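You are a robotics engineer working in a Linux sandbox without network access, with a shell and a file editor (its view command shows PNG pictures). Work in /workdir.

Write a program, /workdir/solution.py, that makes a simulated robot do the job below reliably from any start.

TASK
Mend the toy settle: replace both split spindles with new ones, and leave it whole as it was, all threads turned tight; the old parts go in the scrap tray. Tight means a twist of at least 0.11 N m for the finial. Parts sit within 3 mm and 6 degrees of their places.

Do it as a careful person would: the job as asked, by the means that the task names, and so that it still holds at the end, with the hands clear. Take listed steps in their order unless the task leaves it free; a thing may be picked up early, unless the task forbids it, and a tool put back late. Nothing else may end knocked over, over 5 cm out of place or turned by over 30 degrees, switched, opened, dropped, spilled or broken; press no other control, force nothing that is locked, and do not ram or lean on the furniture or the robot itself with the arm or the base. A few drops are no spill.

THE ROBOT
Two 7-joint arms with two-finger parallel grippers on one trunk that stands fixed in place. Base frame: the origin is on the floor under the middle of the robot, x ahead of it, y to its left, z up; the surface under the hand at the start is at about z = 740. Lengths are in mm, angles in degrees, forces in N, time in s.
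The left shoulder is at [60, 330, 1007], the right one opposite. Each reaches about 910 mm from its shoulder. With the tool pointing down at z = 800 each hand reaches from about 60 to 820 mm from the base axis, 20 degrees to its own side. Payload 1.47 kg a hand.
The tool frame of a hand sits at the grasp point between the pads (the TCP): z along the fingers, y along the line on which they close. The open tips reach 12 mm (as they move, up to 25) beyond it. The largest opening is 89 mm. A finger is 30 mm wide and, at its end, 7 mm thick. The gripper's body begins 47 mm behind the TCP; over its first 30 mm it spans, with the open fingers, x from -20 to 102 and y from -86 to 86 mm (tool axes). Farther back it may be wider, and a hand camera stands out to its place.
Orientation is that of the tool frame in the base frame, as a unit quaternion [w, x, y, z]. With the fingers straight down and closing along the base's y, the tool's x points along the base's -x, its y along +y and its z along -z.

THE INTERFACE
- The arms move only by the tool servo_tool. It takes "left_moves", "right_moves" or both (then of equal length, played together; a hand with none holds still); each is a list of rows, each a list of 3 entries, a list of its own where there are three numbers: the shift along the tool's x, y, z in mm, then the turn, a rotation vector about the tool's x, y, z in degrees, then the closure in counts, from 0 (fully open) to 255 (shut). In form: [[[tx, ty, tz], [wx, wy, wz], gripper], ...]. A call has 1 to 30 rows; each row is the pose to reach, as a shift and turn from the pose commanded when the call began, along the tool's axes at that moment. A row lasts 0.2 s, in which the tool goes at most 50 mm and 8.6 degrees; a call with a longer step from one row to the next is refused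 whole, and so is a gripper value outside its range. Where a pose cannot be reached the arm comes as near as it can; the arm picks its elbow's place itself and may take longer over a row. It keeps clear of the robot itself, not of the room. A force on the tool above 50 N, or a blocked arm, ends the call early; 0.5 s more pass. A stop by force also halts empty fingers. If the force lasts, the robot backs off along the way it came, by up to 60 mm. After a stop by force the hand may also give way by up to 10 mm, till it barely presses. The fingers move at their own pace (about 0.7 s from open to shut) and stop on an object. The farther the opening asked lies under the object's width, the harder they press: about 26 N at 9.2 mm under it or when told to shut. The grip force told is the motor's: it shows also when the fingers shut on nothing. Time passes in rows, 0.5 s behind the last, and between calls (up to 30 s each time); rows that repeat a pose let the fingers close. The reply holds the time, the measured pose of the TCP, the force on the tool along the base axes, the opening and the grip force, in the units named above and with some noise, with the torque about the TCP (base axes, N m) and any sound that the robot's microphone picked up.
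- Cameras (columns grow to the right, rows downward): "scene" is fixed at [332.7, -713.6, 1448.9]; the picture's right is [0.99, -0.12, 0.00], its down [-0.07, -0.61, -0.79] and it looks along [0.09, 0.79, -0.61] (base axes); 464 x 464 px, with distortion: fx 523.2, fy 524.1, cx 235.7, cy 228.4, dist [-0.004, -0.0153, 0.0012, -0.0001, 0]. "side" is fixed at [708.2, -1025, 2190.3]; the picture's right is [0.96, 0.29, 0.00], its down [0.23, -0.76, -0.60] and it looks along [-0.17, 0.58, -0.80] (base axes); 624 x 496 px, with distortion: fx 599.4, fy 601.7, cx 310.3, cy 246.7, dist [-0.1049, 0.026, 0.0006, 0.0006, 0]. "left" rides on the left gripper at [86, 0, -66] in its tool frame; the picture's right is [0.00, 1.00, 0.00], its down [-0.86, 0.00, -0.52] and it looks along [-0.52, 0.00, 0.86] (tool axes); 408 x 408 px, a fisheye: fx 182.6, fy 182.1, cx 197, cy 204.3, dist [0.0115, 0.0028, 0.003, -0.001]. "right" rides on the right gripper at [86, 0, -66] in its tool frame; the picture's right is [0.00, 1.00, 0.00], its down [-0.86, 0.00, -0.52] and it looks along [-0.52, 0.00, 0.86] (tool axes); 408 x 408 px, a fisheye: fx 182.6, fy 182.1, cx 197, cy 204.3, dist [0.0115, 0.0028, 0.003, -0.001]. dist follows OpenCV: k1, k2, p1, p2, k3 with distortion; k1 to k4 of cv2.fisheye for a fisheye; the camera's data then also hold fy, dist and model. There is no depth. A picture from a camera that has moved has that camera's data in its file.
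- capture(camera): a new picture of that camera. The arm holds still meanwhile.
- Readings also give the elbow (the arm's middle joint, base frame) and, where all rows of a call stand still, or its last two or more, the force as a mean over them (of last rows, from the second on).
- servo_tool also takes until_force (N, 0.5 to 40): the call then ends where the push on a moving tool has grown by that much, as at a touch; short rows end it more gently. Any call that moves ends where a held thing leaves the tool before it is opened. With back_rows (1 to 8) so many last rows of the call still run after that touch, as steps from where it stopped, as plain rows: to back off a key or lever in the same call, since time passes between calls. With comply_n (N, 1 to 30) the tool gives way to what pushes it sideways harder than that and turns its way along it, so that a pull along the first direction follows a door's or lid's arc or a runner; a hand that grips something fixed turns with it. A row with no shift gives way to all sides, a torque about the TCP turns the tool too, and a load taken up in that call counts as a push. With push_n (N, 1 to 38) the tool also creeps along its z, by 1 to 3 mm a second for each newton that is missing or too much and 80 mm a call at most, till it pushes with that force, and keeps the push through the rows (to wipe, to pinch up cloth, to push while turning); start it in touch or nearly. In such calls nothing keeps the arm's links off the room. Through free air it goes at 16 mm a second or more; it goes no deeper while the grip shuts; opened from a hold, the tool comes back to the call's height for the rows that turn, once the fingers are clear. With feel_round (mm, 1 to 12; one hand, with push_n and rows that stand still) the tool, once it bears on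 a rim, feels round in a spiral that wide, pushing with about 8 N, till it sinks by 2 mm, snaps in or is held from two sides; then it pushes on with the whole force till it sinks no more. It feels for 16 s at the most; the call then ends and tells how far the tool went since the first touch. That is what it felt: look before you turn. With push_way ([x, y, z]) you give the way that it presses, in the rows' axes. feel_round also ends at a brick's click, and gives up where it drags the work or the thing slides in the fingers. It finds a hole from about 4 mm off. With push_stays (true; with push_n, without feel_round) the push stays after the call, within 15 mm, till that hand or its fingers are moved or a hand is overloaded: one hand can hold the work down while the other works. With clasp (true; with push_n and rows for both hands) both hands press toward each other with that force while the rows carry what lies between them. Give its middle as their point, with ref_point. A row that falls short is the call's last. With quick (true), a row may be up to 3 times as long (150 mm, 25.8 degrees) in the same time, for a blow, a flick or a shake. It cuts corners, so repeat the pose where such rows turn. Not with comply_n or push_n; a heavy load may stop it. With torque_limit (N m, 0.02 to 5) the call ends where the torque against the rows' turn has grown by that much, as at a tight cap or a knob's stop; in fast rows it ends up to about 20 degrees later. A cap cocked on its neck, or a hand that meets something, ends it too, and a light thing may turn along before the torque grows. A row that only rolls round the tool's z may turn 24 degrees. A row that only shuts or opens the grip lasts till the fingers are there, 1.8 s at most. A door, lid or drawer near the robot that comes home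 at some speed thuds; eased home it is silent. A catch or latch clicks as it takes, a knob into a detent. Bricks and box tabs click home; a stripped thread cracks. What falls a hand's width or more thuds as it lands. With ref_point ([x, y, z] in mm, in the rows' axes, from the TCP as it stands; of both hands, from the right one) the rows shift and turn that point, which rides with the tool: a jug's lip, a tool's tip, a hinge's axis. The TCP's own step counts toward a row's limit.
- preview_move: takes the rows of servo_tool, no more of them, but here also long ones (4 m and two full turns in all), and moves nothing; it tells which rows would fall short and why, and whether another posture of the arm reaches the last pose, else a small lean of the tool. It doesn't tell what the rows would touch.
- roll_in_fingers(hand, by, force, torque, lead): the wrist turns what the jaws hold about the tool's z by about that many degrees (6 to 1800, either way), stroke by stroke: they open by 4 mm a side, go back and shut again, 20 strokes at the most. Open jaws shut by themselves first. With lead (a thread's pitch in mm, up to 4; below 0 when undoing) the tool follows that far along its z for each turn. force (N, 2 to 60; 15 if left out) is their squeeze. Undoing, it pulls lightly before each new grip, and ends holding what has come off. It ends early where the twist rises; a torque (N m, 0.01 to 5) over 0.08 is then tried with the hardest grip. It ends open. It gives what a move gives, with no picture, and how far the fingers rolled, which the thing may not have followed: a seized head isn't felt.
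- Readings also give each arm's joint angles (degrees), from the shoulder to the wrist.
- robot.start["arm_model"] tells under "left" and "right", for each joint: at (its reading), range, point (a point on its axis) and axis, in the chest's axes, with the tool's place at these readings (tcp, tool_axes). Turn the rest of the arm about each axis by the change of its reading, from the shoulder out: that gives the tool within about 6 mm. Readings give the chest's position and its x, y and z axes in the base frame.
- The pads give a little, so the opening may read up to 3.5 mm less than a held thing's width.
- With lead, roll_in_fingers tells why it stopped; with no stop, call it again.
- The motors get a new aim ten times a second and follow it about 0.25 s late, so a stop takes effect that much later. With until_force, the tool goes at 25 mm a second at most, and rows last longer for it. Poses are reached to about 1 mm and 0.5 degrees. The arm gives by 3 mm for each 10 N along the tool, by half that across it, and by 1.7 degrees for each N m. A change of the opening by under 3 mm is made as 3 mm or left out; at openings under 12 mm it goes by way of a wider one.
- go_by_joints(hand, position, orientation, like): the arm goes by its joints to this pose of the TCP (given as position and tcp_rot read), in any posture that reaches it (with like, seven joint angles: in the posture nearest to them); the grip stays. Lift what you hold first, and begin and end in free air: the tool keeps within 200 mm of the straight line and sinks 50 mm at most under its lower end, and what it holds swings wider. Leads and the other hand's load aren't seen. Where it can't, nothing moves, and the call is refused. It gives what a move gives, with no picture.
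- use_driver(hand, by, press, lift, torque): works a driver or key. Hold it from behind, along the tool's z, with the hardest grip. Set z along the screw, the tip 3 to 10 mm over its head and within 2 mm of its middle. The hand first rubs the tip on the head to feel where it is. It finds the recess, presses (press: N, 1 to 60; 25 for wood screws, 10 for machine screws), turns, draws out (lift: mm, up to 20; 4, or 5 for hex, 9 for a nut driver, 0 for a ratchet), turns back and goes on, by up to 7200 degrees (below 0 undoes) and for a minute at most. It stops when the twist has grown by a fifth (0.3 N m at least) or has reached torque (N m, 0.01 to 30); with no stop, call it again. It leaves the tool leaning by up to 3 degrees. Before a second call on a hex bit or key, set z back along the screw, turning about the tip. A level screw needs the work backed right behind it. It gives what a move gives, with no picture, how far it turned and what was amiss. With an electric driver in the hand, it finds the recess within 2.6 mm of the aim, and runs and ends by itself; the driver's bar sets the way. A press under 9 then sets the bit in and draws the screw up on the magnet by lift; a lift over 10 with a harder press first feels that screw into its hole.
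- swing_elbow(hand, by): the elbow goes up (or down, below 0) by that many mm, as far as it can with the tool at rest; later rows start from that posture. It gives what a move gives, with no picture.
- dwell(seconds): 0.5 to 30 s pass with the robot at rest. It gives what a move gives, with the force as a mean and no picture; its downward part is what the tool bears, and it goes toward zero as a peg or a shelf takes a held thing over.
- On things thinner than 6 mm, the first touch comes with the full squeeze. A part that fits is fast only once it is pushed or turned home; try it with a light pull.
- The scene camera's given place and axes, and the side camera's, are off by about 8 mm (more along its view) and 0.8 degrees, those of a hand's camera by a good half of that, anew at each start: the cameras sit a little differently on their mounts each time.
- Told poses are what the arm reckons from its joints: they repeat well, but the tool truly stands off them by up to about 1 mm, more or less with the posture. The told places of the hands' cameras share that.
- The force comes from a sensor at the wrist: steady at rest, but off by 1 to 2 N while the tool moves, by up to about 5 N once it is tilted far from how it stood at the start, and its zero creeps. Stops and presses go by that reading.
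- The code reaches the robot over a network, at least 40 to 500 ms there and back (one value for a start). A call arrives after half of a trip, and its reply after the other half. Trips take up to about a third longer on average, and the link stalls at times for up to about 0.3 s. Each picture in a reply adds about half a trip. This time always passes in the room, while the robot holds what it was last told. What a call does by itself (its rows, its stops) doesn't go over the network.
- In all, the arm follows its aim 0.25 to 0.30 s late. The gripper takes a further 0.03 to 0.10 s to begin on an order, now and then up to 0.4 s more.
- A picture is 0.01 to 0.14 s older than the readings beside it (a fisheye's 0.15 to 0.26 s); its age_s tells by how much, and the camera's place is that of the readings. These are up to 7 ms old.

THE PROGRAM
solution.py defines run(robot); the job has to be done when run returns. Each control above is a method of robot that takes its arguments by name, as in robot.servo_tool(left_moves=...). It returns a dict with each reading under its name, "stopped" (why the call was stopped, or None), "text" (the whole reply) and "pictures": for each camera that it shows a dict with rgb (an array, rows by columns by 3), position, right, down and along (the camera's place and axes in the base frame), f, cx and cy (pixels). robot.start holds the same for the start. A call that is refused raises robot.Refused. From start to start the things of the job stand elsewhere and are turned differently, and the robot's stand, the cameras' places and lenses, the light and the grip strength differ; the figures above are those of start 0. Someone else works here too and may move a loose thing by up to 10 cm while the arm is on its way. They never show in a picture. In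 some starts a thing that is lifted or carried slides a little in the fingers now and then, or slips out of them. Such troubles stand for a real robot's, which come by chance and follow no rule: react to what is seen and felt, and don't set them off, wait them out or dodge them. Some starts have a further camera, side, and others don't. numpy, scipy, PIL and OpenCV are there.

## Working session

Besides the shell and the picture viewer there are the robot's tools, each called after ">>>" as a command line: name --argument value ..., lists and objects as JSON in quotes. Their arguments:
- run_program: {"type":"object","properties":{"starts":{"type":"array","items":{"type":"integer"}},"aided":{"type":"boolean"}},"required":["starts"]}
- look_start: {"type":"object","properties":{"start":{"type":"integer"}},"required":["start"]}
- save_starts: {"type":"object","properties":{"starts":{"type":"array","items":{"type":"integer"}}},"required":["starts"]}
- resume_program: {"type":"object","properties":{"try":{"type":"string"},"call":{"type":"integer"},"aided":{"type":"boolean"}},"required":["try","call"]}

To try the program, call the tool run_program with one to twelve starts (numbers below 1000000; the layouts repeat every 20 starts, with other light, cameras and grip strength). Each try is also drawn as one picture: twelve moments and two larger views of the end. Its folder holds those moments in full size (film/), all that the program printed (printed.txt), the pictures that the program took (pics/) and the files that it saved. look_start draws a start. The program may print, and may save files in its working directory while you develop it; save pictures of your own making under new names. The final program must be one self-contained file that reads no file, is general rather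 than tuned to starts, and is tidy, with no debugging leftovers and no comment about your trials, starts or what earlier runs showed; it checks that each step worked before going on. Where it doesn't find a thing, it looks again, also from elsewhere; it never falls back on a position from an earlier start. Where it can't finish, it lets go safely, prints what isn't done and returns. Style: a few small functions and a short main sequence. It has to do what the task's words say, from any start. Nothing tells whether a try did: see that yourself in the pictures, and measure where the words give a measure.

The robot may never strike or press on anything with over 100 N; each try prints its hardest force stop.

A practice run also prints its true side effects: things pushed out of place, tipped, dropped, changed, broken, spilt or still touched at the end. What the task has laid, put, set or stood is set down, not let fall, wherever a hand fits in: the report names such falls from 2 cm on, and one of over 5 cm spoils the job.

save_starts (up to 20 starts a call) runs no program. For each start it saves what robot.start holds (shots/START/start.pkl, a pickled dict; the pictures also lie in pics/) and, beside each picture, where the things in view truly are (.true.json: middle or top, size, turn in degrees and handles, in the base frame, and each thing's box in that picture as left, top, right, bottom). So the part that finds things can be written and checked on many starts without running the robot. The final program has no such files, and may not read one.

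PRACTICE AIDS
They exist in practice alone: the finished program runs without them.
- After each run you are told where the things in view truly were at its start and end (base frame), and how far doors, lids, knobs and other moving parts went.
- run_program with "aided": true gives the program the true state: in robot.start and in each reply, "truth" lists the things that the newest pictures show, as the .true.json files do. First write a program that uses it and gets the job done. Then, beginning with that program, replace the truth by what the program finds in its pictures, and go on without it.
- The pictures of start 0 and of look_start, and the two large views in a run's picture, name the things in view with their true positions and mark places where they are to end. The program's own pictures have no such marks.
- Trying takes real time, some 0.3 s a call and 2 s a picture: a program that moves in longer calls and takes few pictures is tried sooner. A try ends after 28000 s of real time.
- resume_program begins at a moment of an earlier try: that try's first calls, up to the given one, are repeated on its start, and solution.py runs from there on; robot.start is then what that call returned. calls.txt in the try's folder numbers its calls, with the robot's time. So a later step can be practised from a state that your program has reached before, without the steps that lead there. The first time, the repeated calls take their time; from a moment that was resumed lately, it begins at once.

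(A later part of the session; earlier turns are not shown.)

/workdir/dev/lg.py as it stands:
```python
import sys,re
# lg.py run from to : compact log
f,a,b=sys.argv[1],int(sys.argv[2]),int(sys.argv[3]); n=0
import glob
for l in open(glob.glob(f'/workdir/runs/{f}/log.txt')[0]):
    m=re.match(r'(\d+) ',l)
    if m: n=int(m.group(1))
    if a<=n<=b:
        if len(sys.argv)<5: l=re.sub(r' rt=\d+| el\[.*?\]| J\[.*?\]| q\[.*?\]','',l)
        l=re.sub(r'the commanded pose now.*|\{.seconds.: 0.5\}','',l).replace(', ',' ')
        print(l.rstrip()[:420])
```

>>> run_program --starts '[39,50,35,28,34,19,8,5,20,51,52,53]' --aided true

```text
start 39: the program ran to its end; ended at 853 s after 482 calls; force stops 0; side effects: none; picture: runs/025_start39/film.png
truly, at the start (base frame, mm): toy settle seat middle [410.0, 40.0, 841.0], turned -90.0 degrees; cream spindle middle [446.0, 112.0, 867.0], turned -90.0 degrees; cream spindle middle [515.0, 293.0, 805.0], turned -83.0 degrees; cream spindle middle [446.0, 40.0, 867.0], turned -90.0 degrees; cream spindle middle [446.0, 4.0, 867.0], turned -90.0 degrees; cream spindle middle [522.0, 243.0, 805.0], turned -83.0 degrees; crest rail middle [446.0, 40.0, 928.0], turned -90.0 degrees; finial middle [446.0, 148.0, 950.0], turned -90.0 degrees; finial middle [446.0, -68.0, 950.0], turned -90.0 degrees; split spindle middle [446.0, 76.0, 867.0], turned -90.0 degrees; split spindle middle [446.0, -32.0, 867.0], turned -90.0 degrees; scrap top [495.0, -228.0, 745.0], turned -84.0 degrees; stubby wax brush middle [315.0, -300.0, 783.0], turned -90.0 degrees; scrap tray middle [495.0, -228.0, 755.0], turned -84.0 degrees; brown wax pot middle [355.0, -360.0, 766.0], turned -90.0 degrees; spindle block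 middle [519.0, 268.0, 753.0], turned -83.0 degrees
truly, at the end (base frame, mm): toy settle seat middle [412.0, 41.0, 841.0], turned -90.0 degrees; cream spindle middle [448.0, 112.0, 867.0], turned -90.0 degrees; cream spindle middle [448.0, -32.0, 867.0], turned -75.0 degrees; cream spindle middle [448.0, 41.0, 867.0], turned -90.0 degrees; cream spindle middle [448.0, 5.0, 867.0], turned -90.0 degrees; cream spindle middle [449.0, 76.0, 867.0], turned -76.0 degrees; crest rail middle [448.0, 40.0, 928.0], turned -90.0 degrees; finial middle [449.0, 148.0, 950.0], turned 17.0 degrees; finial middle [448.0, -68.0, 950.0], turned 21.0 degrees; split spindle middle [490.0, -210.0, 753.0], turned -83.0 degrees; split spindle middle [493.0, -242.0, 752.0], turned -83.0 degrees; scrap top [495.0, -228.0, 745.0], turned -84.0 degrees; stubby wax brush middle [315.0, -300.0, 783.0], turned -90.0 degrees; brown wax pot middle [355.0, -360.0, 766.0], turned -90.0 degrees; white wax pot middle [355.0, -440.0, 766.0], turned -90.0 degrees; yellow wax pot middle [355.0, -520.0, 766.0], turned -90.0 degrees
The settle is mended.
t 852.4 calls 482 real 942

start 50: the program ran to its end; ended at 848 s after 483 calls; force stops 0; side effects: none; picture: runs/025_start50/film.png
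truly, at the start (base frame, mm): toy settle seat middle [410.0, 40.0, 841.0], turned -90.0 degrees; cream spindle middle [446.0, 112.0, 867.0], turned -90.0 degrees; cream spindle middle [490.0, 295.0, 805.0], turned -90.0 degrees; cream spindle middle [446.0, 40.0, 867.0], turned -90.0 degrees; cream spindle middle [446.0, 4.0, 867.0], turned -90.0 degrees; cream spindle middle [490.0, 245.0, 805.0], turned -90.0 degrees; crest rail middle [446.0, 40.0, 928.0], turned -90.0 degrees; finial middle [446.0, 148.0, 950.0], turned -90.0 degrees; finial middle [446.0, -68.0, 950.0], turned -90.0 degrees; split spindle middle [446.0, 76.0, 867.0], turned -90.0 degrees; split spindle middle [446.0, -32.0, 867.0], turned -90.0 degrees; scrap top [498.0, -206.0, 745.0], turned -94.0 degrees; stubby wax brush middle [315.0, -300.0, 783.0], turned -90.0 degrees
truly, at the end (base frame, mm): toy settle seat middle [411.0, 41.0, 841.0], turned -90.0 degrees; cream spindle middle [447.0, 112.0, 867.0], turned -91.0 degrees; cream spindle middle [446.0, -32.0, 867.0], turned -75.0 degrees; cream spindle middle [447.0, 41.0, 867.0], turned -90.0 degrees; cream spindle middle [447.0, 5.0, 867.0], turned -90.0 degrees; cream spindle middle [447.0, 77.0, 867.0], turned -76.0 degrees; crest rail middle [447.0, 40.0, 928.0], turned -91.0 degrees; finial middle [448.0, 148.0, 950.0], turned 24.0 degrees; finial middle [446.0, -68.0, 950.0], turned 21.0 degrees; split spindle middle [496.0, -190.0, 753.0], turned -94.0 degrees; split spindle middle [494.0, -222.0, 753.0], turned -93.0 degrees; scrap top [498.0, -206.0, 745.0], turned -94.0 degrees; stubby wax brush middle [315.0, -300.0, 783.0], turned -90.0 degrees; brown wax pot middle [355.0, -360.0, 766.0], turned -90.0 degrees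; white wax pot middle [355.0, -440.0, 766.0], turned -90.0 degrees; yellow wax pot middle [355.0, -520.0, 766.0], turned -90.0 degrees
The settle is mended.
t 848.0 calls 483 real 960

start 35: the program ran to its end; ended at 838 s after 478 calls; force stops 0; side effects: none; picture: runs/025_start35/film.png
truly, at the start (base frame, mm): toy settle seat middle [410.0, 40.0, 841.0], turned -90.0 degrees; cream spindle middle [446.0, 112.0, 867.0], turned -90.0 degrees; cream spindle middle [527.0, 268.0, 805.0], turned -84.0 degrees; cream spindle middle [446.0, 40.0, 867.0], turned -90.0 degrees; cream spindle middle [446.0, 4.0, 867.0], turned -90.0 degrees; cream spindle middle [532.0, 218.0, 805.0], turned -84.0 degrees; crest rail middle [446.0, 40.0, 928.0], turned -90.0 degrees; finial middle [446.0, 148.0, 950.0], turned -90.0 degrees; finial middle [446.0, -68.0, 950.0], turned -90.0 degrees; split spindle middle [446.0, 76.0, 867.0], turned -90.0 degrees; split spindle middle [446.0, -32.0, 867.0], turned -90.0 degrees; scrap top [523.0, -222.0, 745.0], turned -65.0 degrees
truly, at the end (base frame, mm): toy settle seat middle [412.0, 40.0, 841.0], turned -91.0 degrees; cream spindle middle [449.0, 111.0, 867.0], turned -91.0 degrees; cream spindle middle [447.0, -33.0, 867.0], turned -94.0 degrees; cream spindle middle [448.0, 40.0, 867.0], turned -91.0 degrees; cream spindle middle [447.0, 4.0, 867.0], turned -91.0 degrees; cream spindle middle [449.0, 75.0, 867.0], turned -76.0 degrees; crest rail middle [447.0, 40.0, 928.0], turned -91.0 degrees; finial middle [450.0, 148.0, 950.0], turned 19.0 degrees; finial middle [446.0, -68.0, 950.0], turned 16.0 degrees; split spindle middle [513.0, -211.0, 753.0], turned -66.0 degrees; split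 spindle middle [527.0, -238.0, 753.0], turned -66.0 degrees; scrap top [523.0, -222.0, 745.0], turned -65.0 degrees; stubby wax brush middle [315.0, -300.0, 783.0], turned -90.0 degrees; brown wax pot middle [355.0, -360.0, 766.0], turned -90.0 degrees; white wax pot middle [355.0, -440.0, 766.0], turned -90.0 degrees; yellow wax pot middle [355.0, -520.0, 766.0], turned -90.0 degrees
The settle is mended.
t 838.1 calls 478 real 888

start 28: the program ran to its end; ended at 878 s after 478 calls; force stops 0; side effects: none; picture: runs/025_start28/film.png
truly, at the start (base frame, mm): toy settle seat middle [510.0, 40.0, 841.0], turned -90.0 degrees; cream spindle middle [546.0, 112.0, 867.0], turned -90.0 degrees; cream spindle middle [590.0, 295.0, 805.0], turned -90.0 degrees; cream spindle middle [546.0, 40.0, 867.0], turned -90.0 degrees; cream spindle middle [546.0, 4.0, 867.0], turned -90.0 degrees; cream spindle middle [590.0, 245.0, 805.0], turned -90.0 degrees; crest rail middle [546.0, 40.0, 928.0], turned -90.0 degrees; finial middle [546.0, 148.0, 950.0], turned -90.0 degrees; finial middle [546.0, -68.0, 950.0], turned -90.0 degrees; split spindle middle [546.0, 76.0, 867.0], turned -90.0 degrees; split spindle middle [546.0, -32.0, 867.0], turned -90.0 degrees; scrap top [674.0, -229.0, 745.0], turned -103.0 degrees; stubby wax brush middle [415.0, -300.0, 783.0], turned -90.0 degrees; brown wax pot middle [455.0, -360.0, 766.0], turned -90.0 degrees; wax pot lid middle [370.0, -360.0, 746.0], turned -90.0 degrees
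truly, at the end (base frame, mm): toy settle seat middle [514.0, 41.0, 841.0], turned -89.0 degrees; cream spindle middle [549.0, 113.0, 867.0], turned -89.0 degrees; cream spindle middle [551.0, -31.0, 867.0], turned -74.0 degrees; cream spindle middle [550.0, 41.0, 867.0], turned -89.0 degrees; cream spindle middle [550.0, 6.0, 867.0], turned -89.0 degrees; cream spindle middle [550.0, 77.0, 867.0], turned -75.0 degrees; crest rail middle [550.0, 42.0, 928.0], turned -90.0 degrees; finial middle [549.0, 149.0, 950.0], turned 23.0 degrees; finial middle [551.0, -67.0, 950.0], turned 18.0 degrees; split spindle middle [674.0, -212.0, 753.0], turned -102.0 degrees; split spindle middle [667.0, -242.0, 752.0], turned -103.0 degrees; scrap top [674.0, -229.0, 745.0], turned -103.0 degrees; stubby wax brush middle [415.0, -300.0, 783.0], turned -90.0 degrees; brown wax pot middle [455.0, -360.0, 766.0], turned -90.0 degrees; white wax pot middle [455.0, -440.0, 766.0], turned -90.0 degrees; yellow wax pot middle [455.0, -520.0, 766.0], turned -90.0 degrees
The settle is mended.
t 878.2 calls 478 real 966

start 34: the program ran to its end; ended at 876 s after 477 calls; force stops 0; side effects: none; picture: runs/025_start34/film.png
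truly, at the start (base frame, mm): toy settle seat middle [410.0, 40.0, 841.0], turned -90.0 degrees; cream spindle middle [446.0, 112.0, 867.0], turned -90.0 degrees; cream spindle middle [523.0, 272.0, 805.0], turned -86.0 degrees; cream spindle middle [446.0, 40.0, 867.0], turned -90.0 degrees; cream spindle middle [446.0, 4.0, 867.0], turned -90.0 degrees; cream spindle middle [526.0, 222.0, 805.0], turned -86.0 degrees; crest rail middle [446.0, 40.0, 928.0], turned -90.0 degrees; finial middle [446.0, 148.0, 950.0], turned -90.0 degrees; finial middle [446.0, -68.0, 950.0], turned -90.0 degrees; split spindle middle [446.0, 76.0, 867.0], turned -90.0 degrees; split spindle middle [446.0, -32.0, 867.0], turned -90.0 degrees; scrap top [516.0, -246.0, 745.0], turned -113.0 degrees; spindle block middle [524.0, 247.0, 753.0], turned -86.0 degrees; stubby wax brush middle [315.0, -300.0, 783.0], turned -90.0 degrees; scrap tray middle [516.0, -246.0, 755.0], turned -113.0 degrees
truly, at the end (base frame, mm): toy settle seat middle [411.0, 39.0, 841.0], turned -90.0 degrees; cream spindle middle [448.0, 111.0, 867.0], turned -90.0 degrees; cream spindle middle [447.0, -33.0, 867.0], turned -76.0 degrees; cream spindle middle [447.0, 39.0, 867.0], turned -90.0 degrees; cream spindle middle [447.0, 3.0, 867.0], turned -90.0 degrees; cream spindle middle [448.0, 75.0, 867.0], turned -76.0 degrees; crest rail middle [448.0, 38.0, 928.0], turned -90.0 degrees; finial middle [448.0, 147.0, 950.0], turned 27.0 degrees; finial middle [447.0, -69.0, 950.0], turned 21.0 degrees; split spindle middle [518.0, -233.0, 753.0], turned -113.0 degrees; split spindle middle [508.0, -261.0, 753.0], turned -113.0 degrees; scrap top [516.0, -246.0, 745.0], turned -113.0 degrees; stubby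 wax brush middle [315.0, -300.0, 783.0], turned -90.0 degrees; brown wax pot middle [355.0, -360.0, 766.0], turned -90.0 degrees; white wax pot middle [355.0, -440.0, 766.0], turned -90.0 degrees; yellow wax pot middle [355.0, -520.0, 766.0], turned -90.0 degrees
The settle is mended.
t 876.0 calls 477 real 979

start 19: the program ran to its end; ended at 948 s after 558 calls; force stops 0; side effects: none; picture: runs/025_start19/film.png
truly, at the start (base frame, mm): toy settle seat middle [410.0, 40.0, 841.0], turned -90.0 degrees; cream spindle middle [446.0, 112.0, 867.0], turned -90.0 degrees; cream spindle middle [515.0, 293.0, 805.0], turned -83.0 degrees; cream spindle middle [446.0, 40.0, 867.0], turned -90.0 degrees; cream spindle middle [446.0, 4.0, 867.0], turned -90.0 degrees; cream spindle middle [522.0, 243.0, 805.0], turned -83.0 degrees; crest rail middle [446.0, 40.0, 928.0], turned -90.0 degrees; finial middle [446.0, 148.0, 950.0], turned -90.0 degrees; finial middle [446.0, -68.0, 950.0], turned -90.0 degrees; split spindle middle [446.0, 76.0, 867.0], turned -90.0 degrees; split spindle middle [446.0, -32.0, 867.0], turned -90.0 degrees; scrap top [495.0, -228.0, 745.0], turned -84.0 degrees; stubby wax brush middle [315.0, -300.0, 783.0], turned -90.0 degrees; spindle block middle [519.0, 268.0, 753.0], turned -83.0 degrees
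truly, at the end (base frame, mm): toy settle seat middle [409.0, 43.0, 841.0], turned -90.0 degrees; cream spindle middle [445.0, 114.0, 867.0], turned -90.0 degrees; cream spindle middle [446.0, -30.0, 867.0], turned -75.0 degrees; cream spindle middle [445.0, 43.0, 867.0], turned -90.0 degrees; cream spindle middle [445.0, 7.0, 867.0], turned -90.0 degrees; cream spindle middle [446.0, 78.0, 867.0], turned -75.0 degrees; crest rail middle [445.0, 43.0, 928.0], turned -90.0 degrees; finial middle [445.0, 151.0, 950.0], turned 26.0 degrees; finial middle [445.0, -65.0, 950.0], turned 20.0 degrees; split spindle middle [489.0, -211.0, 753.0], turned -84.0 degrees; split spindle middle [492.0, -246.0, 753.0], turned -84.0 degrees; scrap top [495.0, -228.0, 745.0], turned -84.0 degrees; stubby wax brush middle [315.0, -300.0, 783.0], turned -90.0 degrees; brown wax pot middle [355.0, -360.0, 766.0], turned -90.0 degrees; white wax pot middle [355.0, -440.0, 766.0], turned -90.0 degrees; wax pot lid middle [270.0, -360.0, 746.0], turned -90.0 degrees
   (trouble t=547.6 call 339: the rail slipped out of the left hand in go.servo.check_load)
the rail slipped out of the left hand
   seen rail [-143.  -74.   20.] yaw 1 slope 0 up 1.00 ('crest rail', array([-0.5, -0.1, -0. ]))
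   grip right True [ 0. 30. 18.] lean [-0.  0.  0.] yaw -90 call 382
The settle is mended.
t 947.6 calls 558 real 1051

start 8: the program ran to its end; ended at 629 s after 371 calls; force stops 0; side effects: ws seat is still touched; ws rail is still touched; ws finial0 is still touched; ws finial1 is still touched; picture: runs/025_start8/film.png
truly, at the start (base frame, mm): toy settle seat middle [510.0, 40.0, 841.0], turned -90.0 degrees; cream spindle middle [546.0, 112.0, 867.0], turned -90.0 degrees; cream spindle middle [590.0, 295.0, 805.0], turned -90.0 degrees; cream spindle middle [546.0, 40.0, 867.0], turned -90.0 degrees; cream spindle middle [546.0, 4.0, 867.0], turned -90.0 degrees; cream spindle middle [590.0, 245.0, 805.0], turned -90.0 degrees; crest rail middle [546.0, 40.0, 928.0], turned -90.0 degrees; finial middle [546.0, 148.0, 950.0], turned -90.0 degrees; finial middle [546.0, -68.0, 950.0], turned -90.0 degrees; split spindle middle [546.0, 76.0, 867.0], turned -90.0 degrees; split spindle middle [546.0, -32.0, 867.0], turned -90.0 degrees; scrap top [674.0, -229.0, 745.0], turned -103.0 degrees; stubby wax brush middle [415.0, -300.0, 783.0], turned -90.0 degrees
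truly, at the end (base frame, mm): toy settle seat middle [53.0, 236.0, 859.0], turned -160.0 degrees; cream spindle middle [118.0, 247.0, 907.0], turned -159.0 degrees; cream spindle middle [-16.0, 200.0, 891.0], turned -148.0 degrees; cream spindle middle [51.0, 223.0, 900.0], turned -160.0 degrees; cream spindle middle [18.0, 211.0, 896.0], turned -162.0 degrees; cream spindle middle [83.0, 236.0, 903.0], turned -147.0 degrees; crest rail middle [130.0, 204.0, 1032.0], turned -93.0 degrees; finial middle [135.0, 269.0, 752.0], turned 76.0 degrees; finial middle [74.0, 136.0, 752.0], turned -7.0 degrees; split spindle middle [675.0, -212.0, 753.0], turned -103.0 degrees; split spindle middle [667.0, -246.0, 753.0], turned -103.0 degrees; scrap top [674.0, -229.0, 745.0], turned -103.0 degrees; stubby wax brush middle [415.0, -300.0, 783.0], turned -90.0 degrees; brown wax pot middle [455.0, -360.0, 766.0], turned -90.0 degrees; white wax pot middle [455.0, -440.0, 766.0], turned -90.0 degrees; yellow wax pot middle [455.0, -520.0, 766.0], turned -90.0 degrees
 way: stopped in row 6 (left hand): the arm was blocked (forearm on something outside); the commanded pose is now the measured one in hover.travel.go)
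the left hand was stopped on its way: stopped in row 6 (left hand): the arm was blocked (forearm on something outside); the commanded pose is now the measured one
   (trouble t=620.2 call 367: the left hand was stopped on its way: stopped in row 4 (left hand): the arm was blocked (forearm on something outside); the commanded pose is now the measured one in hover.travel.go)
the left hand was stopped on its way: stopped in row 4 (left hand): the arm was blocked (forearm on something outside); the commanded pose is now the measured one
   (trouble t=622.6 call 368: the left hand was stopped on its way: stopped in row 4 (left hand): the arm was blocked (forearm on something outside); the commanded pose is now the measured one in hover.travel.go)
the left hand was stopped on its way: stopped in row 4 (left hand): the arm was blocked (forearm on something outside); the commanded pose is now the measured one
   (trouble t=624.7 call 369: the left hand was stopped on its way: stopped in row 4 (left hand): the arm was blocked (forearm on something outside); the commanded pose is now the measured one in hover.travel.go)
the left hand was stopped on its way: stopped in row 4 (left hand): the arm was blocked (forearm on something outside); the commanded pose is now the measured one
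   (trouble t=627.0 call 370: the left hand was stopped on its way: stopped in row 4 (left hand): the arm was blocked (forearm on something outside); the commanded pose is now the measured one in hover.travel.go)
the left hand was stopped on its way: stopped in row 4 (left hand): the arm was blocked (forearm on something outside); the commanded pose is now the measured one
Stopped: the left hand was stopped on its way: stopped in row 4 (left hand): the arm was blocked (forearm on something outside); the commanded pose is now the measured one. Not done: putting the rail and the finials back, tightening the finials.
   (trouble t=629.2 call 371: the left hand was stopped on its way: stopped in row 4 (left hand): the arm was blocked (forearm on something outside); the commanded pose is now the measured one in put_aside.travel.go)
The hands may not be clear: the left hand was stopped on its way: stopped in row 4 (left hand): the arm was blocked (forearm on something outside); the commanded pose is now the measured one.
t 629.2 calls 371 real 721

start 5: the program ran to its end; ended at 838 s after 485 calls; force stops 0; side effects: none; picture: runs/025_start5/film.png
truly, at the start (base frame, mm): toy settle seat middle [410.0, 40.0, 841.0], turned -90.0 degrees; cream spindle middle [446.0, 112.0, 867.0], turned -90.0 degrees; cream spindle middle [528.0, 280.0, 805.0], turned -93.0 degrees; cream spindle middle [446.0, 40.0, 867.0], turned -90.0 degrees; cream spindle middle [446.0, 4.0, 867.0], turned -90.0 degrees; cream spindle middle [525.0, 230.0, 805.0], turned -93.0 degrees; crest rail middle [446.0, 40.0, 928.0], turned -90.0 degrees; finial middle [446.0, 148.0, 950.0], turned -90.0 degrees; finial middle [446.0, -68.0, 950.0], turned -90.0 degrees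; split spindle middle [446.0, 76.0, 867.0], turned -90.0 degrees; split spindle middle [446.0, -32.0, 867.0], turned -90.0 degrees; scrap top [491.0, -232.0, 745.0], turned -88.0 degrees; spindle block middle [527.0, 255.0, 753.0], turned -93.0 degrees; stubby wax brush middle [315.0, -300.0, 783.0], turned -90.0 degrees
truly, at the end (base frame, mm): toy settle seat middle [412.0, 40.0, 841.0], turned -90.0 degrees; cream spindle middle [448.0, 112.0, 867.0], turned -90.0 degrees; cream spindle middle [447.0, -32.0, 867.0], turned -76.0 degrees; cream spindle middle [448.0, 40.0, 867.0], turned -90.0 degrees; cream spindle middle [448.0, 4.0, 867.0], turned -90.0 degrees; cream spindle middle [448.0, 76.0, 867.0], turned -76.0 degrees; crest rail middle [448.0, 39.0, 928.0], turned -90.0 degrees; finial middle [449.0, 148.0, 950.0], turned 18.0 degrees; finial middle [447.0, -68.0, 950.0], turned 21.0 degrees; split spindle middle [487.0, -215.0, 753.0], turned -88.0 degrees; split spindle middle [487.0, -246.0, 753.0], turned -88.0 degrees; scrap top [491.0, -232.0, 745.0], turned -88.0 degrees; stubby wax brush middle [315.0, -300.0, 783.0], turned -90.0 degrees; brown wax pot middle [355.0, -360.0, 766.0], turned -90.0 degrees; white wax pot middle [355.0, -440.0, 766.0], turned -90.0 degrees; yellow wax pot middle [355.0, -520.0, 766.0], turned -90.0 degrees
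The settle is mended.
t 837.7 calls 485 real 901

start 20: the program ran to its end; ended at 877 s after 495 calls; force stops 0; side effects: none; picture: runs/025_start20/film.png
truly, at the start (base frame, mm): toy settle seat middle [410.0, 40.0, 841.0], turned -90.0 degrees; cream spindle middle [446.0, 112.0, 867.0], turned -90.0 degrees; cream spindle middle [490.0, 295.0, 805.0], turned -90.0 degrees; cream spindle middle [446.0, 40.0, 867.0], turned -90.0 degrees; cream spindle middle [446.0, 4.0, 867.0], turned -90.0 degrees; cream spindle middle [490.0, 245.0, 805.0], turned -90.0 degrees; crest rail middle [446.0, 40.0, 928.0], turned -90.0 degrees; finial middle [446.0, 148.0, 950.0], turned -90.0 degrees; finial middle [446.0, -68.0, 950.0], turned -90.0 degrees; split spindle middle [446.0, 76.0, 867.0], turned -90.0 degrees; split spindle middle [446.0, -32.0, 867.0], turned -90.0 degrees; scrap top [517.0, -221.0, 745.0], turned -75.0 degrees; stubby wax brush middle [315.0, -300.0, 783.0], turned -90.0 degrees; brown wax pot middle [355.0, -360.0, 766.0], turned -90.0 degrees; scrap tray middle [517.0, -221.0, 755.0], turned -75.0 degrees; wax pot lid middle [270.0, -360.0, 746.0], turned -90.0 degrees
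truly, at the end (base frame, mm): toy settle seat middle [412.0, 42.0, 841.0], turned -90.0 degrees; cream spindle middle [448.0, 114.0, 867.0], turned -90.0 degrees; cream spindle middle [448.0, -30.0, 867.0], turned -75.0 degrees; cream spindle middle [448.0, 43.0, 867.0], turned -90.0 degrees; cream spindle middle [448.0, 7.0, 867.0], turned -90.0 degrees; cream spindle middle [448.0, 78.0, 867.0], turned -75.0 degrees; crest rail middle [448.0, 42.0, 928.0], turned -90.0 degrees; finial middle [448.0, 151.0, 950.0], turned -179.0 degrees; finial middle [448.0, -65.0, 950.0], turned 22.0 degrees; split spindle middle [508.0, -205.0, 753.0], turned -75.0 degrees; split spindle middle [518.0, -239.0, 753.0], turned -75.0 degrees; scrap top [517.0, -221.0, 745.0], turned -75.0 degrees; stubby wax brush middle [315.0, -300.0, 783.0], turned -90.0 degrees; brown wax pot middle [355.0, -360.0, 766.0], turned -90.0 degrees; white wax pot middle [355.0, -440.0, 766.0], turned -90.0 degrees; yellow wax pot middle [355.0, -520.0, 766.0], turned -90.0 degrees
The settle is mended.
t 877.3 calls 495 real 941

start 51: the program ran to its end; ended at 843 s after 475 calls; force stops 0; side effects: none; picture: runs/025_start51/film.png
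truly, at the start (base frame, mm): toy settle seat middle [410.0, 140.0, 841.0], turned -90.0 degrees; cream spindle middle [446.0, 212.0, 867.0], turned -90.0 degrees; cream spindle middle [502.0, 401.0, 805.0], turned -96.0 degrees; cream spindle middle [446.0, 140.0, 867.0], turned -90.0 degrees; cream spindle middle [446.0, 104.0, 867.0], turned -90.0 degrees; cream spindle middle [497.0, 351.0, 805.0], turned -96.0 degrees; crest rail middle [446.0, 140.0, 928.0], turned -90.0 degrees; finial middle [446.0, 248.0, 950.0], turned -90.0 degrees; finial middle [446.0, 32.0, 950.0], turned -90.0 degrees; split spindle middle [446.0, 176.0, 867.0], turned -90.0 degrees; split spindle middle [446.0, 68.0, 867.0], turned -90.0 degrees; scrap top [565.0, -113.0, 745.0], turned -89.0 degrees; stubby wax brush middle [315.0, -200.0, 783.0], turned -90.0 degrees; spindle block middle [500.0, 376.0, 753.0], turned -96.0 degrees; brown wax pot middle [355.0, -260.0, 766.0], turned -90.0 degrees
truly, at the end (base frame, mm): toy settle seat middle [412.0, 141.0, 841.0], turned -93.0 degrees; cream spindle middle [452.0, 211.0, 867.0], turned -93.0 degrees; cream spindle middle [445.0, 67.0, 867.0], turned -79.0 degrees; cream spindle middle [448.0, 140.0, 867.0], turned -93.0 degrees; cream spindle middle [446.0, 104.0, 867.0], turned -93.0 degrees; cream spindle middle [450.0, 175.0, 867.0], turned -79.0 degrees; crest rail middle [448.0, 139.0, 928.0], turned -93.0 degrees; finial middle [454.0, 247.0, 950.0], turned 27.0 degrees; finial middle [443.0, 32.0, 950.0], turned 21.0 degrees; split spindle middle [560.0, -98.0, 753.0], turned -90.0 degrees; split spindle middle [561.0, -132.0, 753.0], turned -90.0 degrees; scrap top [565.0, -113.0, 745.0], turned -89.0 degrees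; stubby wax brush middle [315.0, -200.0, 783.0], turned -90.0 degrees; brown wax pot middle [355.0, -260.0, 766.0], turned -90.0 degrees; white wax pot middle [355.0, -340.0, 766.0], turned -90.0 degrees; yellow wax pot middle [355.0, -420.0, 766.0], turned -90.0 degrees
The settle is mended.
t 842.7 calls 475 real 933

start 52: the program ran to its end; ended at 884 s after 484 calls; force stops 0; side effects: none; picture: runs/025_start52/film.png
truly, at the start (base frame, mm): toy settle seat middle [410.0, 40.0, 841.0], turned -90.0 degrees; cream spindle middle [446.0, 112.0, 867.0], turned -90.0 degrees; cream spindle middle [509.0, 296.0, 805.0], turned -95.0 degrees; cream spindle middle [446.0, 40.0, 867.0], turned -90.0 degrees; cream spindle middle [446.0, 4.0, 867.0], turned -90.0 degrees; cream spindle middle [505.0, 247.0, 805.0], turned -95.0 degrees; crest rail middle [446.0, 40.0, 928.0], turned -90.0 degrees; finial middle [446.0, 148.0, 950.0], turned -90.0 degrees; finial middle [446.0, -68.0, 950.0], turned -90.0 degrees; split spindle middle [446.0, 76.0, 867.0], turned -90.0 degrees; split spindle middle [446.0, -32.0, 867.0], turned -90.0 degrees; scrap top [519.0, -217.0, 745.0], turned -68.0 degrees; spindle block middle [507.0, 272.0, 753.0], turned -95.0 degrees; stubby wax brush middle [315.0, -300.0, 783.0], turned -90.0 degrees
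truly, at the end (base frame, mm): toy settle seat middle [412.0, 37.0, 841.0], turned -90.0 degrees; cream spindle middle [449.0, 109.0, 867.0], turned -90.0 degrees; cream spindle middle [448.0, -35.0, 867.0], turned -75.0 degrees; cream spindle middle [448.0, 37.0, 867.0], turned -90.0 degrees; cream spindle middle [448.0, 1.0, 867.0], turned -90.0 degrees; cream spindle middle [449.0, 73.0, 867.0], turned -76.0 degrees; crest rail middle [448.0, 36.0, 928.0], turned -90.0 degrees; finial middle [449.0, 145.0, 950.0], turned 20.0 degrees; finial middle [448.0, -71.0, 950.0], turned 23.0 degrees; split spindle middle [511.0, -203.0, 753.0], turned -69.0 degrees; split spindle middle [523.0, -235.0, 753.0], turned -69.0 degrees; scrap top [519.0, -217.0, 745.0], turned -68.0 degrees; stubby wax brush middle [315.0, -300.0, 783.0], turned -90.0 degrees; brown wax pot middle [355.0, -360.0, 766.0], turned -90.0 degrees; white wax pot middle [355.0, -440.0, 766.0], turned -90.0 degrees; yellow wax pot middle [355.0, -520.0, 766.0], turned -90.0 degrees
The settle is mended.
t 883.5 calls 484 real 960

start 53: the program ran to its end; ended at 1191 s after 643 calls; force stops 0; side effects: none; picture: runs/025_start53/film.png
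truly, at the start (base frame, mm): toy settle seat middle [410.0, 140.0, 841.0], turned -90.0 degrees; cream spindle middle [446.0, 212.0, 867.0], turned -90.0 degrees; cream spindle middle [530.0, 383.0, 805.0], turned -85.0 degrees; cream spindle middle [446.0, 140.0, 867.0], turned -90.0 degrees; cream spindle middle [446.0, 104.0, 867.0], turned -90.0 degrees; cream spindle middle [535.0, 334.0, 805.0], turned -85.0 degrees; crest rail middle [446.0, 140.0, 928.0], turned -90.0 degrees; finial middle [446.0, 248.0, 950.0], turned -90.0 degrees; finial middle [446.0, 32.0, 950.0], turned -90.0 degrees; split spindle middle [446.0, 176.0, 867.0], turned -90.0 degrees; split spindle middle [446.0, 68.0, 867.0], turned -90.0 degrees; scrap top [563.0, -140.0, 745.0], turned -101.0 degrees; stubby wax brush middle [315.0, -200.0, 783.0], turned -90.0 degrees; brown wax pot middle [355.0, -260.0, 766.0], turned -90.0 degrees; scrap tray middle [563.0, -140.0, 755.0], turned -101.0 degrees
truly, at the end (base frame, mm): toy settle seat middle [408.0, 143.0, 841.0], turned -90.0 degrees; cream spindle middle [444.0, 215.0, 867.0], turned -90.0 degrees; cream spindle middle [445.0, 72.0, 867.0], turned -75.0 degrees; cream spindle middle [444.0, 143.0, 867.0], turned -90.0 degrees; cream spindle middle [444.0, 108.0, 867.0], turned -90.0 degrees; cream spindle middle [444.0, 179.0, 867.0], turned -76.0 degrees; crest rail middle [444.0, 143.0, 928.0], turned -90.0 degrees; finial middle [445.0, 251.0, 950.0], turned 21.0 degrees; finial middle [444.0, 35.0, 950.0], turned 24.0 degrees; split spindle middle [564.0, -125.0, 753.0], turned -101.0 degrees; split spindle middle [555.0, -158.0, 753.0], turned -100.0 degrees; scrap top [563.0, -140.0, 745.0], turned -101.0 degrees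; stubby wax brush middle [315.0, -200.0, 783.0], turned -90.0 degrees; brown wax pot middle [355.0, -260.0, 766.0], turned -90.0 degrees; white wax pot middle [355.0, -340.0, 766.0], turned -90.0 degrees; wax pot lid middle [270.0, -260.0, 746.0], turned -90.0 degrees
   (trouble t=615.2 call 338: the rail slipped out of the left hand in go.servo.check_load)
the rail slipped out of the left hand
   seen rail [-137.  -49.   20.] yaw 1 slope 0 up 1.00 ('crest rail', array([ 0.1,  0.7, -0. ]))
   grip right True [ 0. 30. 18.] lean [ 0.  0. -0.] yaw -90 call 382
   (trouble t=939.3 call 527: the part does not go into its place in attempt.put_on_finial.feel_in)
the part does not go into its place
The settle is mended.
t 1190.9 calls 643 real 1274
```

```bash
cd /workdir; python3 dev/lg.py 025_start8 318 368 | cut -c1-330
```

```text
318 servo  t=533.8 l [546.4 78.6 1055.3] F[0.1 -0.1 0.2] T[0.01 0.02 -0.01] w27.6/0.1
319 go_by {'position': [495.49952729293807 51.677219947272526 1055.0] 'orientation': [0.0 0.022420931273384077 0.999748619324295 0.0] 'like': [32.564709224929764 7.377857085435552 -1.2252811139993582e-17 93.56405873043069 -0.0012265018797803487 79.05833962029462 -149.9965869643867]} t=540.1 l [495.5 51.6 1054.8] F[0.4 -0.1 0.4] 
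320 servo  t=541.0 l [496.1 51.3 1021.4] F[0.2 0.1 0.5] T[-0.02 0.04 0.0] w27.6/0.0
321 dwell  t=542.1 l [495.7 51.7 1020.3] F[0.1 0.1 0.2] T[-0.02 0.03 -0.01] w27.6/0.1
322 capture left snap_048_inspect.hover.find
      fit seen_in SEAT [510.7 41.9 740.0] [-0.0 0.0 0.7] 0.79
      fit seen_in SEAT [510.7 41.9 740.0] [0.0 0.0 0.7] 0.80
      fit seen_in SEAT [510.7 41.9 740.0] [0.0 0.0 0.7] 0.79
      fit seen_in SEAT [510.7 41.9 740.0] [0.0 0.0 0.7] 0.80
      fit seen_in SEAT [510.1 85.4 740.0] [0.0 0.0 0.7] 0.39
323 servo  t=543.4 l [495.7 51.6 1020.3] F[0.3 0.0 0.0] T[-0.01 0.05 -0.01] w44.4/0.1
324 servo  t=544.2 l [495.8 51.8 1054.5] F[0.4 -0.1 -0.2] T[0.0 0.06 0.01] w44.4/0.1
325 go_by {'position': [367.1811860248772 -59.59436078024626 1055.0] 'orientation': [0.0 0.7106333255475946 -0.7035625605595897 0.0] 'like': [51.73738805329627 3.207115929452315 -5.992909475876272e-17 98.67739195206401 -0.001469025042808457 78.1158137129533 -37.68283589718491]} t=547.2 l [366.9 -59.4 1055.1] F[0.4 0.2 0.3] T[-0.
326 servo  t=548.2 l [367.7 -59.8 1005.1] F[0.2 0.1 0.4] T[-0.02 0.03 0.0] w44.4/0.0
327 dwell  t=549.3 l [367.6 -59.8 1005.0] F[0.3 0.0 0.3] T[-0.01 0.05 0.0] w44.4/0.1
328 capture left snap_049_take_rail.hover.find
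      fit seen_in LOOSE_RAIL [367.4 -59.5 740.0] [0.0 0.0 0.6] 0.89
      fit seen_in LOOSE_RAIL [367.4 -59.5 740.0] [-0.0 0.0 0.6] 0.89
      fit seen_in LOOSE_RAIL [367.6 -80.6 740.0] [0.0 0.0 0.6] 0.73
      fit seen_in LOOSE_RAIL [367.3 -39.0 740.0] [0.0 0.0 0.6] 0.74
      fit seen_in LOOSE_RAIL [367.6 -80.7 740.0] [0.0 0.0 0.6] 0.73
      fit seen_in SEAT [511.2 41.9 740.0] [0.0 0.0 0.5] 0.51
      fit seen_in SEAT [511.2 41.9 740.0] [0.0 0.0 0.5] 0.51
      fit seen_in SEAT [511.2 41.9 740.0] [0.0 0.0 0.5] 0.51
329 servo  t=551.3 l [368.1 -60.2 860.2] F[0.4 -0.1 0.4] T[0.01 0.06 0.0] w44.8/0.0
330 dwell  t=552.4 l [367.9 -59.9 860.1] F[0.3 0.2 0.4] T[-0.03 0.05 -0.01] w44.4/0.1
331 capture left snap_050_attempt.put_on_rail.take_rail
      fit confirm LOOSE_RAIL [367.0 -59.9 740.0] [0.0 0.0 0.6] 0.93
332 servo {'until_force': 5} t=556.8 l [367.0 -59.7 773.6] F[0.2 0.1 0.3] T[-0.02 0.03 0.0] w44.4/0.1
333 dwell  t=557.8 l [367.0 -59.8 773.9] F[0.3 0.1 0.4] T[-0.02 0.05 -0.01] w44.4/0.2
334 capture left snap_051_attempt.put_on_rail.take_rail
      fit confirm LOOSE_RAIL [366.6 -60.4 740.0] [0.0 0.0 0.6] 0.93
335 servo  t=559.6 l [367.0 -59.9 773.9] F[0.4 -0.1 0.2] T[-0.04 0.05 0.0] w24.0/28.1
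336 servo  t=560.8 l [366.8 -59.8 796.1] F[0.1 0.0 -1.0] T[0.0 0.02 0.0] w24.0/27.6
      T crest  [367 -60 782] -89 0
337 servo  t=562.7 l [371.8 -8.9 823.1] F[0.4 -0.1 -1.1] T[0.01 0.06 0.0] w24.0/28.3
      T crest  [372 -9 809] -89 0
338 dwell  t=563.8 l [371.8 -9.1 823.4] F[0.4 -0.1 -0.9] T[0.01 0.06 0.0] w24.0/28.3
      T crest  [372 -10 810] -89 0
339 capture left snap_052_put_together.attempt.put_on_rail
      fit see_held_rail LOOSE_RAIL [371.4 -9.5 790.3] [0.2 0.2 0.7] 0.95
340 servo  t=567.6 l [511.9 43.0 987.6] F[0.1 0.2 -0.9] T[-0.04 0.03 -0.01] w24.0/28.0
      T crest  [512 43 970] -89 1; spindl [590 270 753] -90 0
341 servo  t=568.8 l [547.3 43.1 988.3] F[0.3 0.0 -0.8] T[0.0 0.05 -0.01] w24.0/28.4
      T crest  [548 43 970] -89 1
342 dwell  t=569.9 l [547.0 42.9 988.1] F[0.3 0.0 -0.8] T[0.0 0.04 -0.01] w24.0/27.8
      T crest  [547 42 970] -89 1
343 capture left snap_053_put_together.attempt.put_on_rail
      fit confirm SEAT [513.3 42.6 740.0] [0.0 0.0 3.1] 0.17
      fit see_held_rail LOOSE_RAIL [546.4 42.4 950.9] [-0.4 0.6 0.6] 0.83
344 servo {'until_force': 5} t=570.9 l [549.6 44.6 985.9] F[0.2 -0.2 -0.9] T[0.02 0.04 0.0] w24.0/28.0
      T crest  [550 44 968] -87 0
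345 servo {'until_force': 4} t=573.1 l [550.0 44.2 974.9] F[0.9 -0.1 -0.1] T[-0.12 0.05 -0.06] w24.0/27.7 stopped in row 8 (left hand): the force on the tool changed by as much as was asked;
      T crest  [550 44 957] -87 3
346 servo {'push_n': 6} t=574.5 l [549.6 44.1 970.2] F[0.4 0.3 1.2] T[-0.2 0.04 0.01] w24.0/27.5
      T crest  [550 44 952] -87 6; finial [480 -51 844] 125 0
347 servo {'push_n': 5} t=578.5 l [549.9 44.4 969.1] F[-0.6 1.1 3.9] T[-0.16 0.11 -0.01] w24.0/28.2
      T crest  [550 44 951] -87 6
348 servo {'until_force': 4} t=579.8 l [550.0 44.4 969.0] F[-0.3 0.7 0.8] T[-0.17 0.07 -0.02] w24.0/27.8 stopped in row 4 (left hand): the force on the tool changed by as much as was asked;
349 servo {'push_n': 6} t=581.2 l [549.9 44.4 968.9] F[-1.0 1.0 4.7] T[-0.1 0.09 -0.05] w24.0/27.8
350 servo {'push_n': 5} t=585.3 l [549.9 44.4 968.8] F[-0.6 0.6 3.9] T[-0.13 0.07 -0.05] w24.0/28.2
351 servo {'until_force': 4} t=586.6 l [549.8 44.4 968.8] F[0.6 -0.3 0.8] T[0.0 0.04 0.0] w24.0/28.1 stopped in row 4 (left hand): the force on the tool changed by as much as was asked;
352 servo {'push_n': 6} t=588.0 l [549.8 44.4 968.8] F[1.2 -0.6 4.2] T[-0.07 0.03 -0.02] w24.0/28.0
353 servo {'push_n': 5} t=592.0 l [549.6 44.3 968.7] F[1.1 -0.4 3.2] T[-0.07 0.07 -0.15] w24.0/27.6
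354 servo {'until_force': 4} t=593.2 l [549.7 44.3 968.7] F[0.6 0.3 0.8] T[-0.12 0.05 -0.16] w24.0/27.9 stopped in row 3 (left hand): the force on the tool changed by as much as was asked;
355 servo {'push_n': 6} t=594.6 l [549.8 44.3 968.7] F[-0.9 1.3 5.0] T[-0.06 0.13 -0.11] w24.0/28.0
      T toy se [511 41 842] -89 0
356 servo {'push_n': 5} t=598.7 l [549.8 44.3 968.7] F[1.9 -0.6 3.2] T[-0.1 0.04 -0.02] w24.0/28.2
      T toy se [511 41 841] -89 0
!!! TROUBLE the rail does not go down in put_together.attempt.put_on_rail
357 servo  t=602.3 l [550.1 43.8 1052.9] F[0.4 -0.1 -6.6] T[-0.03 -0.16 0.0] w24.0/27.5
      T cream  [528 -27 941] -84 8; cream  [533 9 943] -98 8; cream  [538 45 945] -98 8; cream  [544 80 947] -83 8; cream  [548 116 948] -98 8; crest  [550 44 1035] -87 7; finial [460 -35 907] 116 8; finial [487 146 917] 98 8; toy se [506 51 914] -98 8
358 servo  t=605.3 l [383.5 34.9 1053.5] F[0.6 -0.1 -6.6] T[-0.17 -0.32 -0.01] w24.4/27.9
      T cream  [292 -14 930] -105 15; cream  [315 19 935] -120 9; cream  [333 50 938] -120 9; cream  [351 81 942] -105 9; cream  [369 112 946] -120 9; crest  [383 35 1035] -87 7; finial [232 8 897] 94 9; finial [324 165 917] 76 9; toy se [306 69 909] -120 9
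359 servo  t=607.1 l [383.4 35.6 989.5] F[0.2 0.1 -6.4] T[-0.29 -0.41 0.0] w24.4/27.8
      T cream  [263 9 860] -117 16; cream  [291 36 865] -132 11; cream  [316 62 869] -133 10; cream  [340 88 873] -118 10; cream  [361 114 878] -132 15; crest  [384 36 971] -87 9; finial [209 42 826] 82 10; finial [332 176 849] 63 10; toy se [295 87 839] -133 10
360 dwell  t=608.2 l [383.6 35.3 989.9] F[-0.1 -0.7 -5.0] T[-0.16 -0.33 0.06] w24.4/28.4
      T cream  [251 17 858] -122 17; cream  [281 42 862] -138 13; cream  [306 66 866] -138 14; cream  [336 88 870] -123 11; cream  [359 113 873] -138 15; crest  [384 35 971] -87 11; finial [201 55 823] 76 11; finial [337 176 843] 58 11; toy se [291 91 835] -138 11
361 capture left snap_054_put_on_rail.hover.find
      T cream  [250 17 858] -123 17; cream  [280 42 862] -138 13; cream  [335 88 870] -123 11; finial [201 56 823] 76 11; finial [337 176 843] 57 11; toy se [290 91 835] -139 11
      fit seen_in SEAT [348.7 203.9 740.0] [0.0 -0.0 3.9] 0.34
      fit seen_in SEAT [368.3 191.7 740.0] [-0.0 0.0 -1.4] 0.26
362 servo  t=612.7 l [219.5 195.0 990.4] F[2.7 0.5 -6.4] T[0.14 -0.45 0.07] w27.6/27.9 heard: thud
      T cream  [204 117 863] -84 26; cream  [212 153 865] -100 24; cream  [218 188 867] -99 24; cream  [223 223 868] -83 26; cream  [230 259 870] -98 24; crest  [221 195 967] -87 16; finial [145 292 756] 84 66; finial [74 136 752] -7 90; toy se [197 196 831] -100 20
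363 dwell  t=613.8 l [218.5 194.8 990.5] F[1.4 0.3 -6.3] T[0.16 -0.35 0.09] w25.6/28.3
      T cream  [208 114 868] -80 21; cream  [214 151 868] -96 19; cream  [217 187 869] -96 19; cream  [220 222 869] -79 21; cream  [225 258 869] -95 19; crest  [220 195 966] -87 13; toy se [192 192 834] -96 15
364 capture left snap_055_put_on_rail.hover.find
      T cream  [209 115 867] -80 20; cream  [218 187 868] -96 19; cream  [220 222 869] -79 20; cream  [225 259 869] -95 19; crest  [220 195 965] -87 13; toy se [193 192 834] -96 15
      fit seen_in SEAT [201.6 195.0 740.0] [-0.0 0.0 -4.0] 0.28
      fit seen_in SEAT [201.3 169.0 740.0] [-0.0 -0.0 -4.9] 0.27
      fit seen_in SEAT [201.6 195.0 740.0] [-0.0 -0.0 -4.0] 0.28
365 servo  t=615.8 l [184.7 196.7 991.5] F[2.7 -0.3 -6.6] T[0.01 -0.52 0.02] w26.8/27.8 the left forearm leant on something up to 23 N | stops so far: 1 | stopped in row 6 (left hand): the arm was blocked (forearm on something outside); the commanded pose is now the measured one
      T cream  [197 117 871] -77 25; cream  [200 154 871] -93 23; cream  [201 189 872] -92 23; cream  [202 224 872] -76 25; cream  [205 261 872] -91 23; crest  [187 197 966] -89 15; finial [145 292 756] 85 65; toy se [179 193 836] -93 19
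!!! TROUBLE the left hand was stopped on its way: stopped in row 6 (left hand): the arm was blocked (forearm on something outside); the commanded pose is now the measured one in hover.travel.go
366 servo  t=618.8 l [184.6 196.7 1055.5] F[1.3 -1.4 -6.2] T[-0.25 -0.38 -0.02] w24.4/27.4 stops so far: 1
      T cream  [109 127 918] -104 20; cream  [127 158 918] -120 19; cream  [145 190 918] -117 19; cream  [159 220 917] -102 20; cream  [179 253 917] -117 19; crest  [185 195 1027] -88 19; finial [135 269 752] 76 90; toy se [122 201 883] -118 15
367 servo  t=620.2 l [166.6 198.3 1057.2] F[2.4 -0.3 -1.1] T[0.0 -0.11 -0.15] w24.0/27.3 the left forearm leant on something up to 15 N | stops so far: 2 | stopped in row 4 (left hand): the arm was blocked (forearm on something outside); the commanded pose is now the measured one
      T cream  [110 225 893] -142 30; cream  [13 184 889] -144 30; cream  [145 238 894] -156 29; cream  [46 197 891] -159 29; cream  [79 211 892] -156 29; crest  [167 193 1028] -90 32; toy se [73 229 854] -157 25
!!! TROUBLE the left hand was stopped on its way: stopped in row 4 (left hand): the arm was blocked (forearm on something outside); the commanded pose is now the measured one in hover.travel.go
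368 servo  t=622.6 l [151.7 198.7 1057.5] F[0.9 -0.1 -3.6] T[-0.27 -0.19 0.0] w24.0/28.4 the left forearm leant on something up to 53 N | hardest press of base trunk or arm so far: 52 N | stops so far: 3 | stopped in row 4 (left hand): the arm was blocked (forearm on something outside); the commanded pose is now the measured one
      T cream  [0 192 891] -146 35; cream  [133 243 902] -157 34; cream  [33 204 894] -160 34; cream  [66 217 897] -158 34; cream  [98 230 899] -144 36; crest  [152 195 1028] -90 28; toy se [64 232 857] -159 30
!!! TROUBLE the left hand was stopped on its way: stopped in row 4 (left hand): the arm was blocked (forearm on something outside); the commanded pose is now the measured one in hover.travel.go
```

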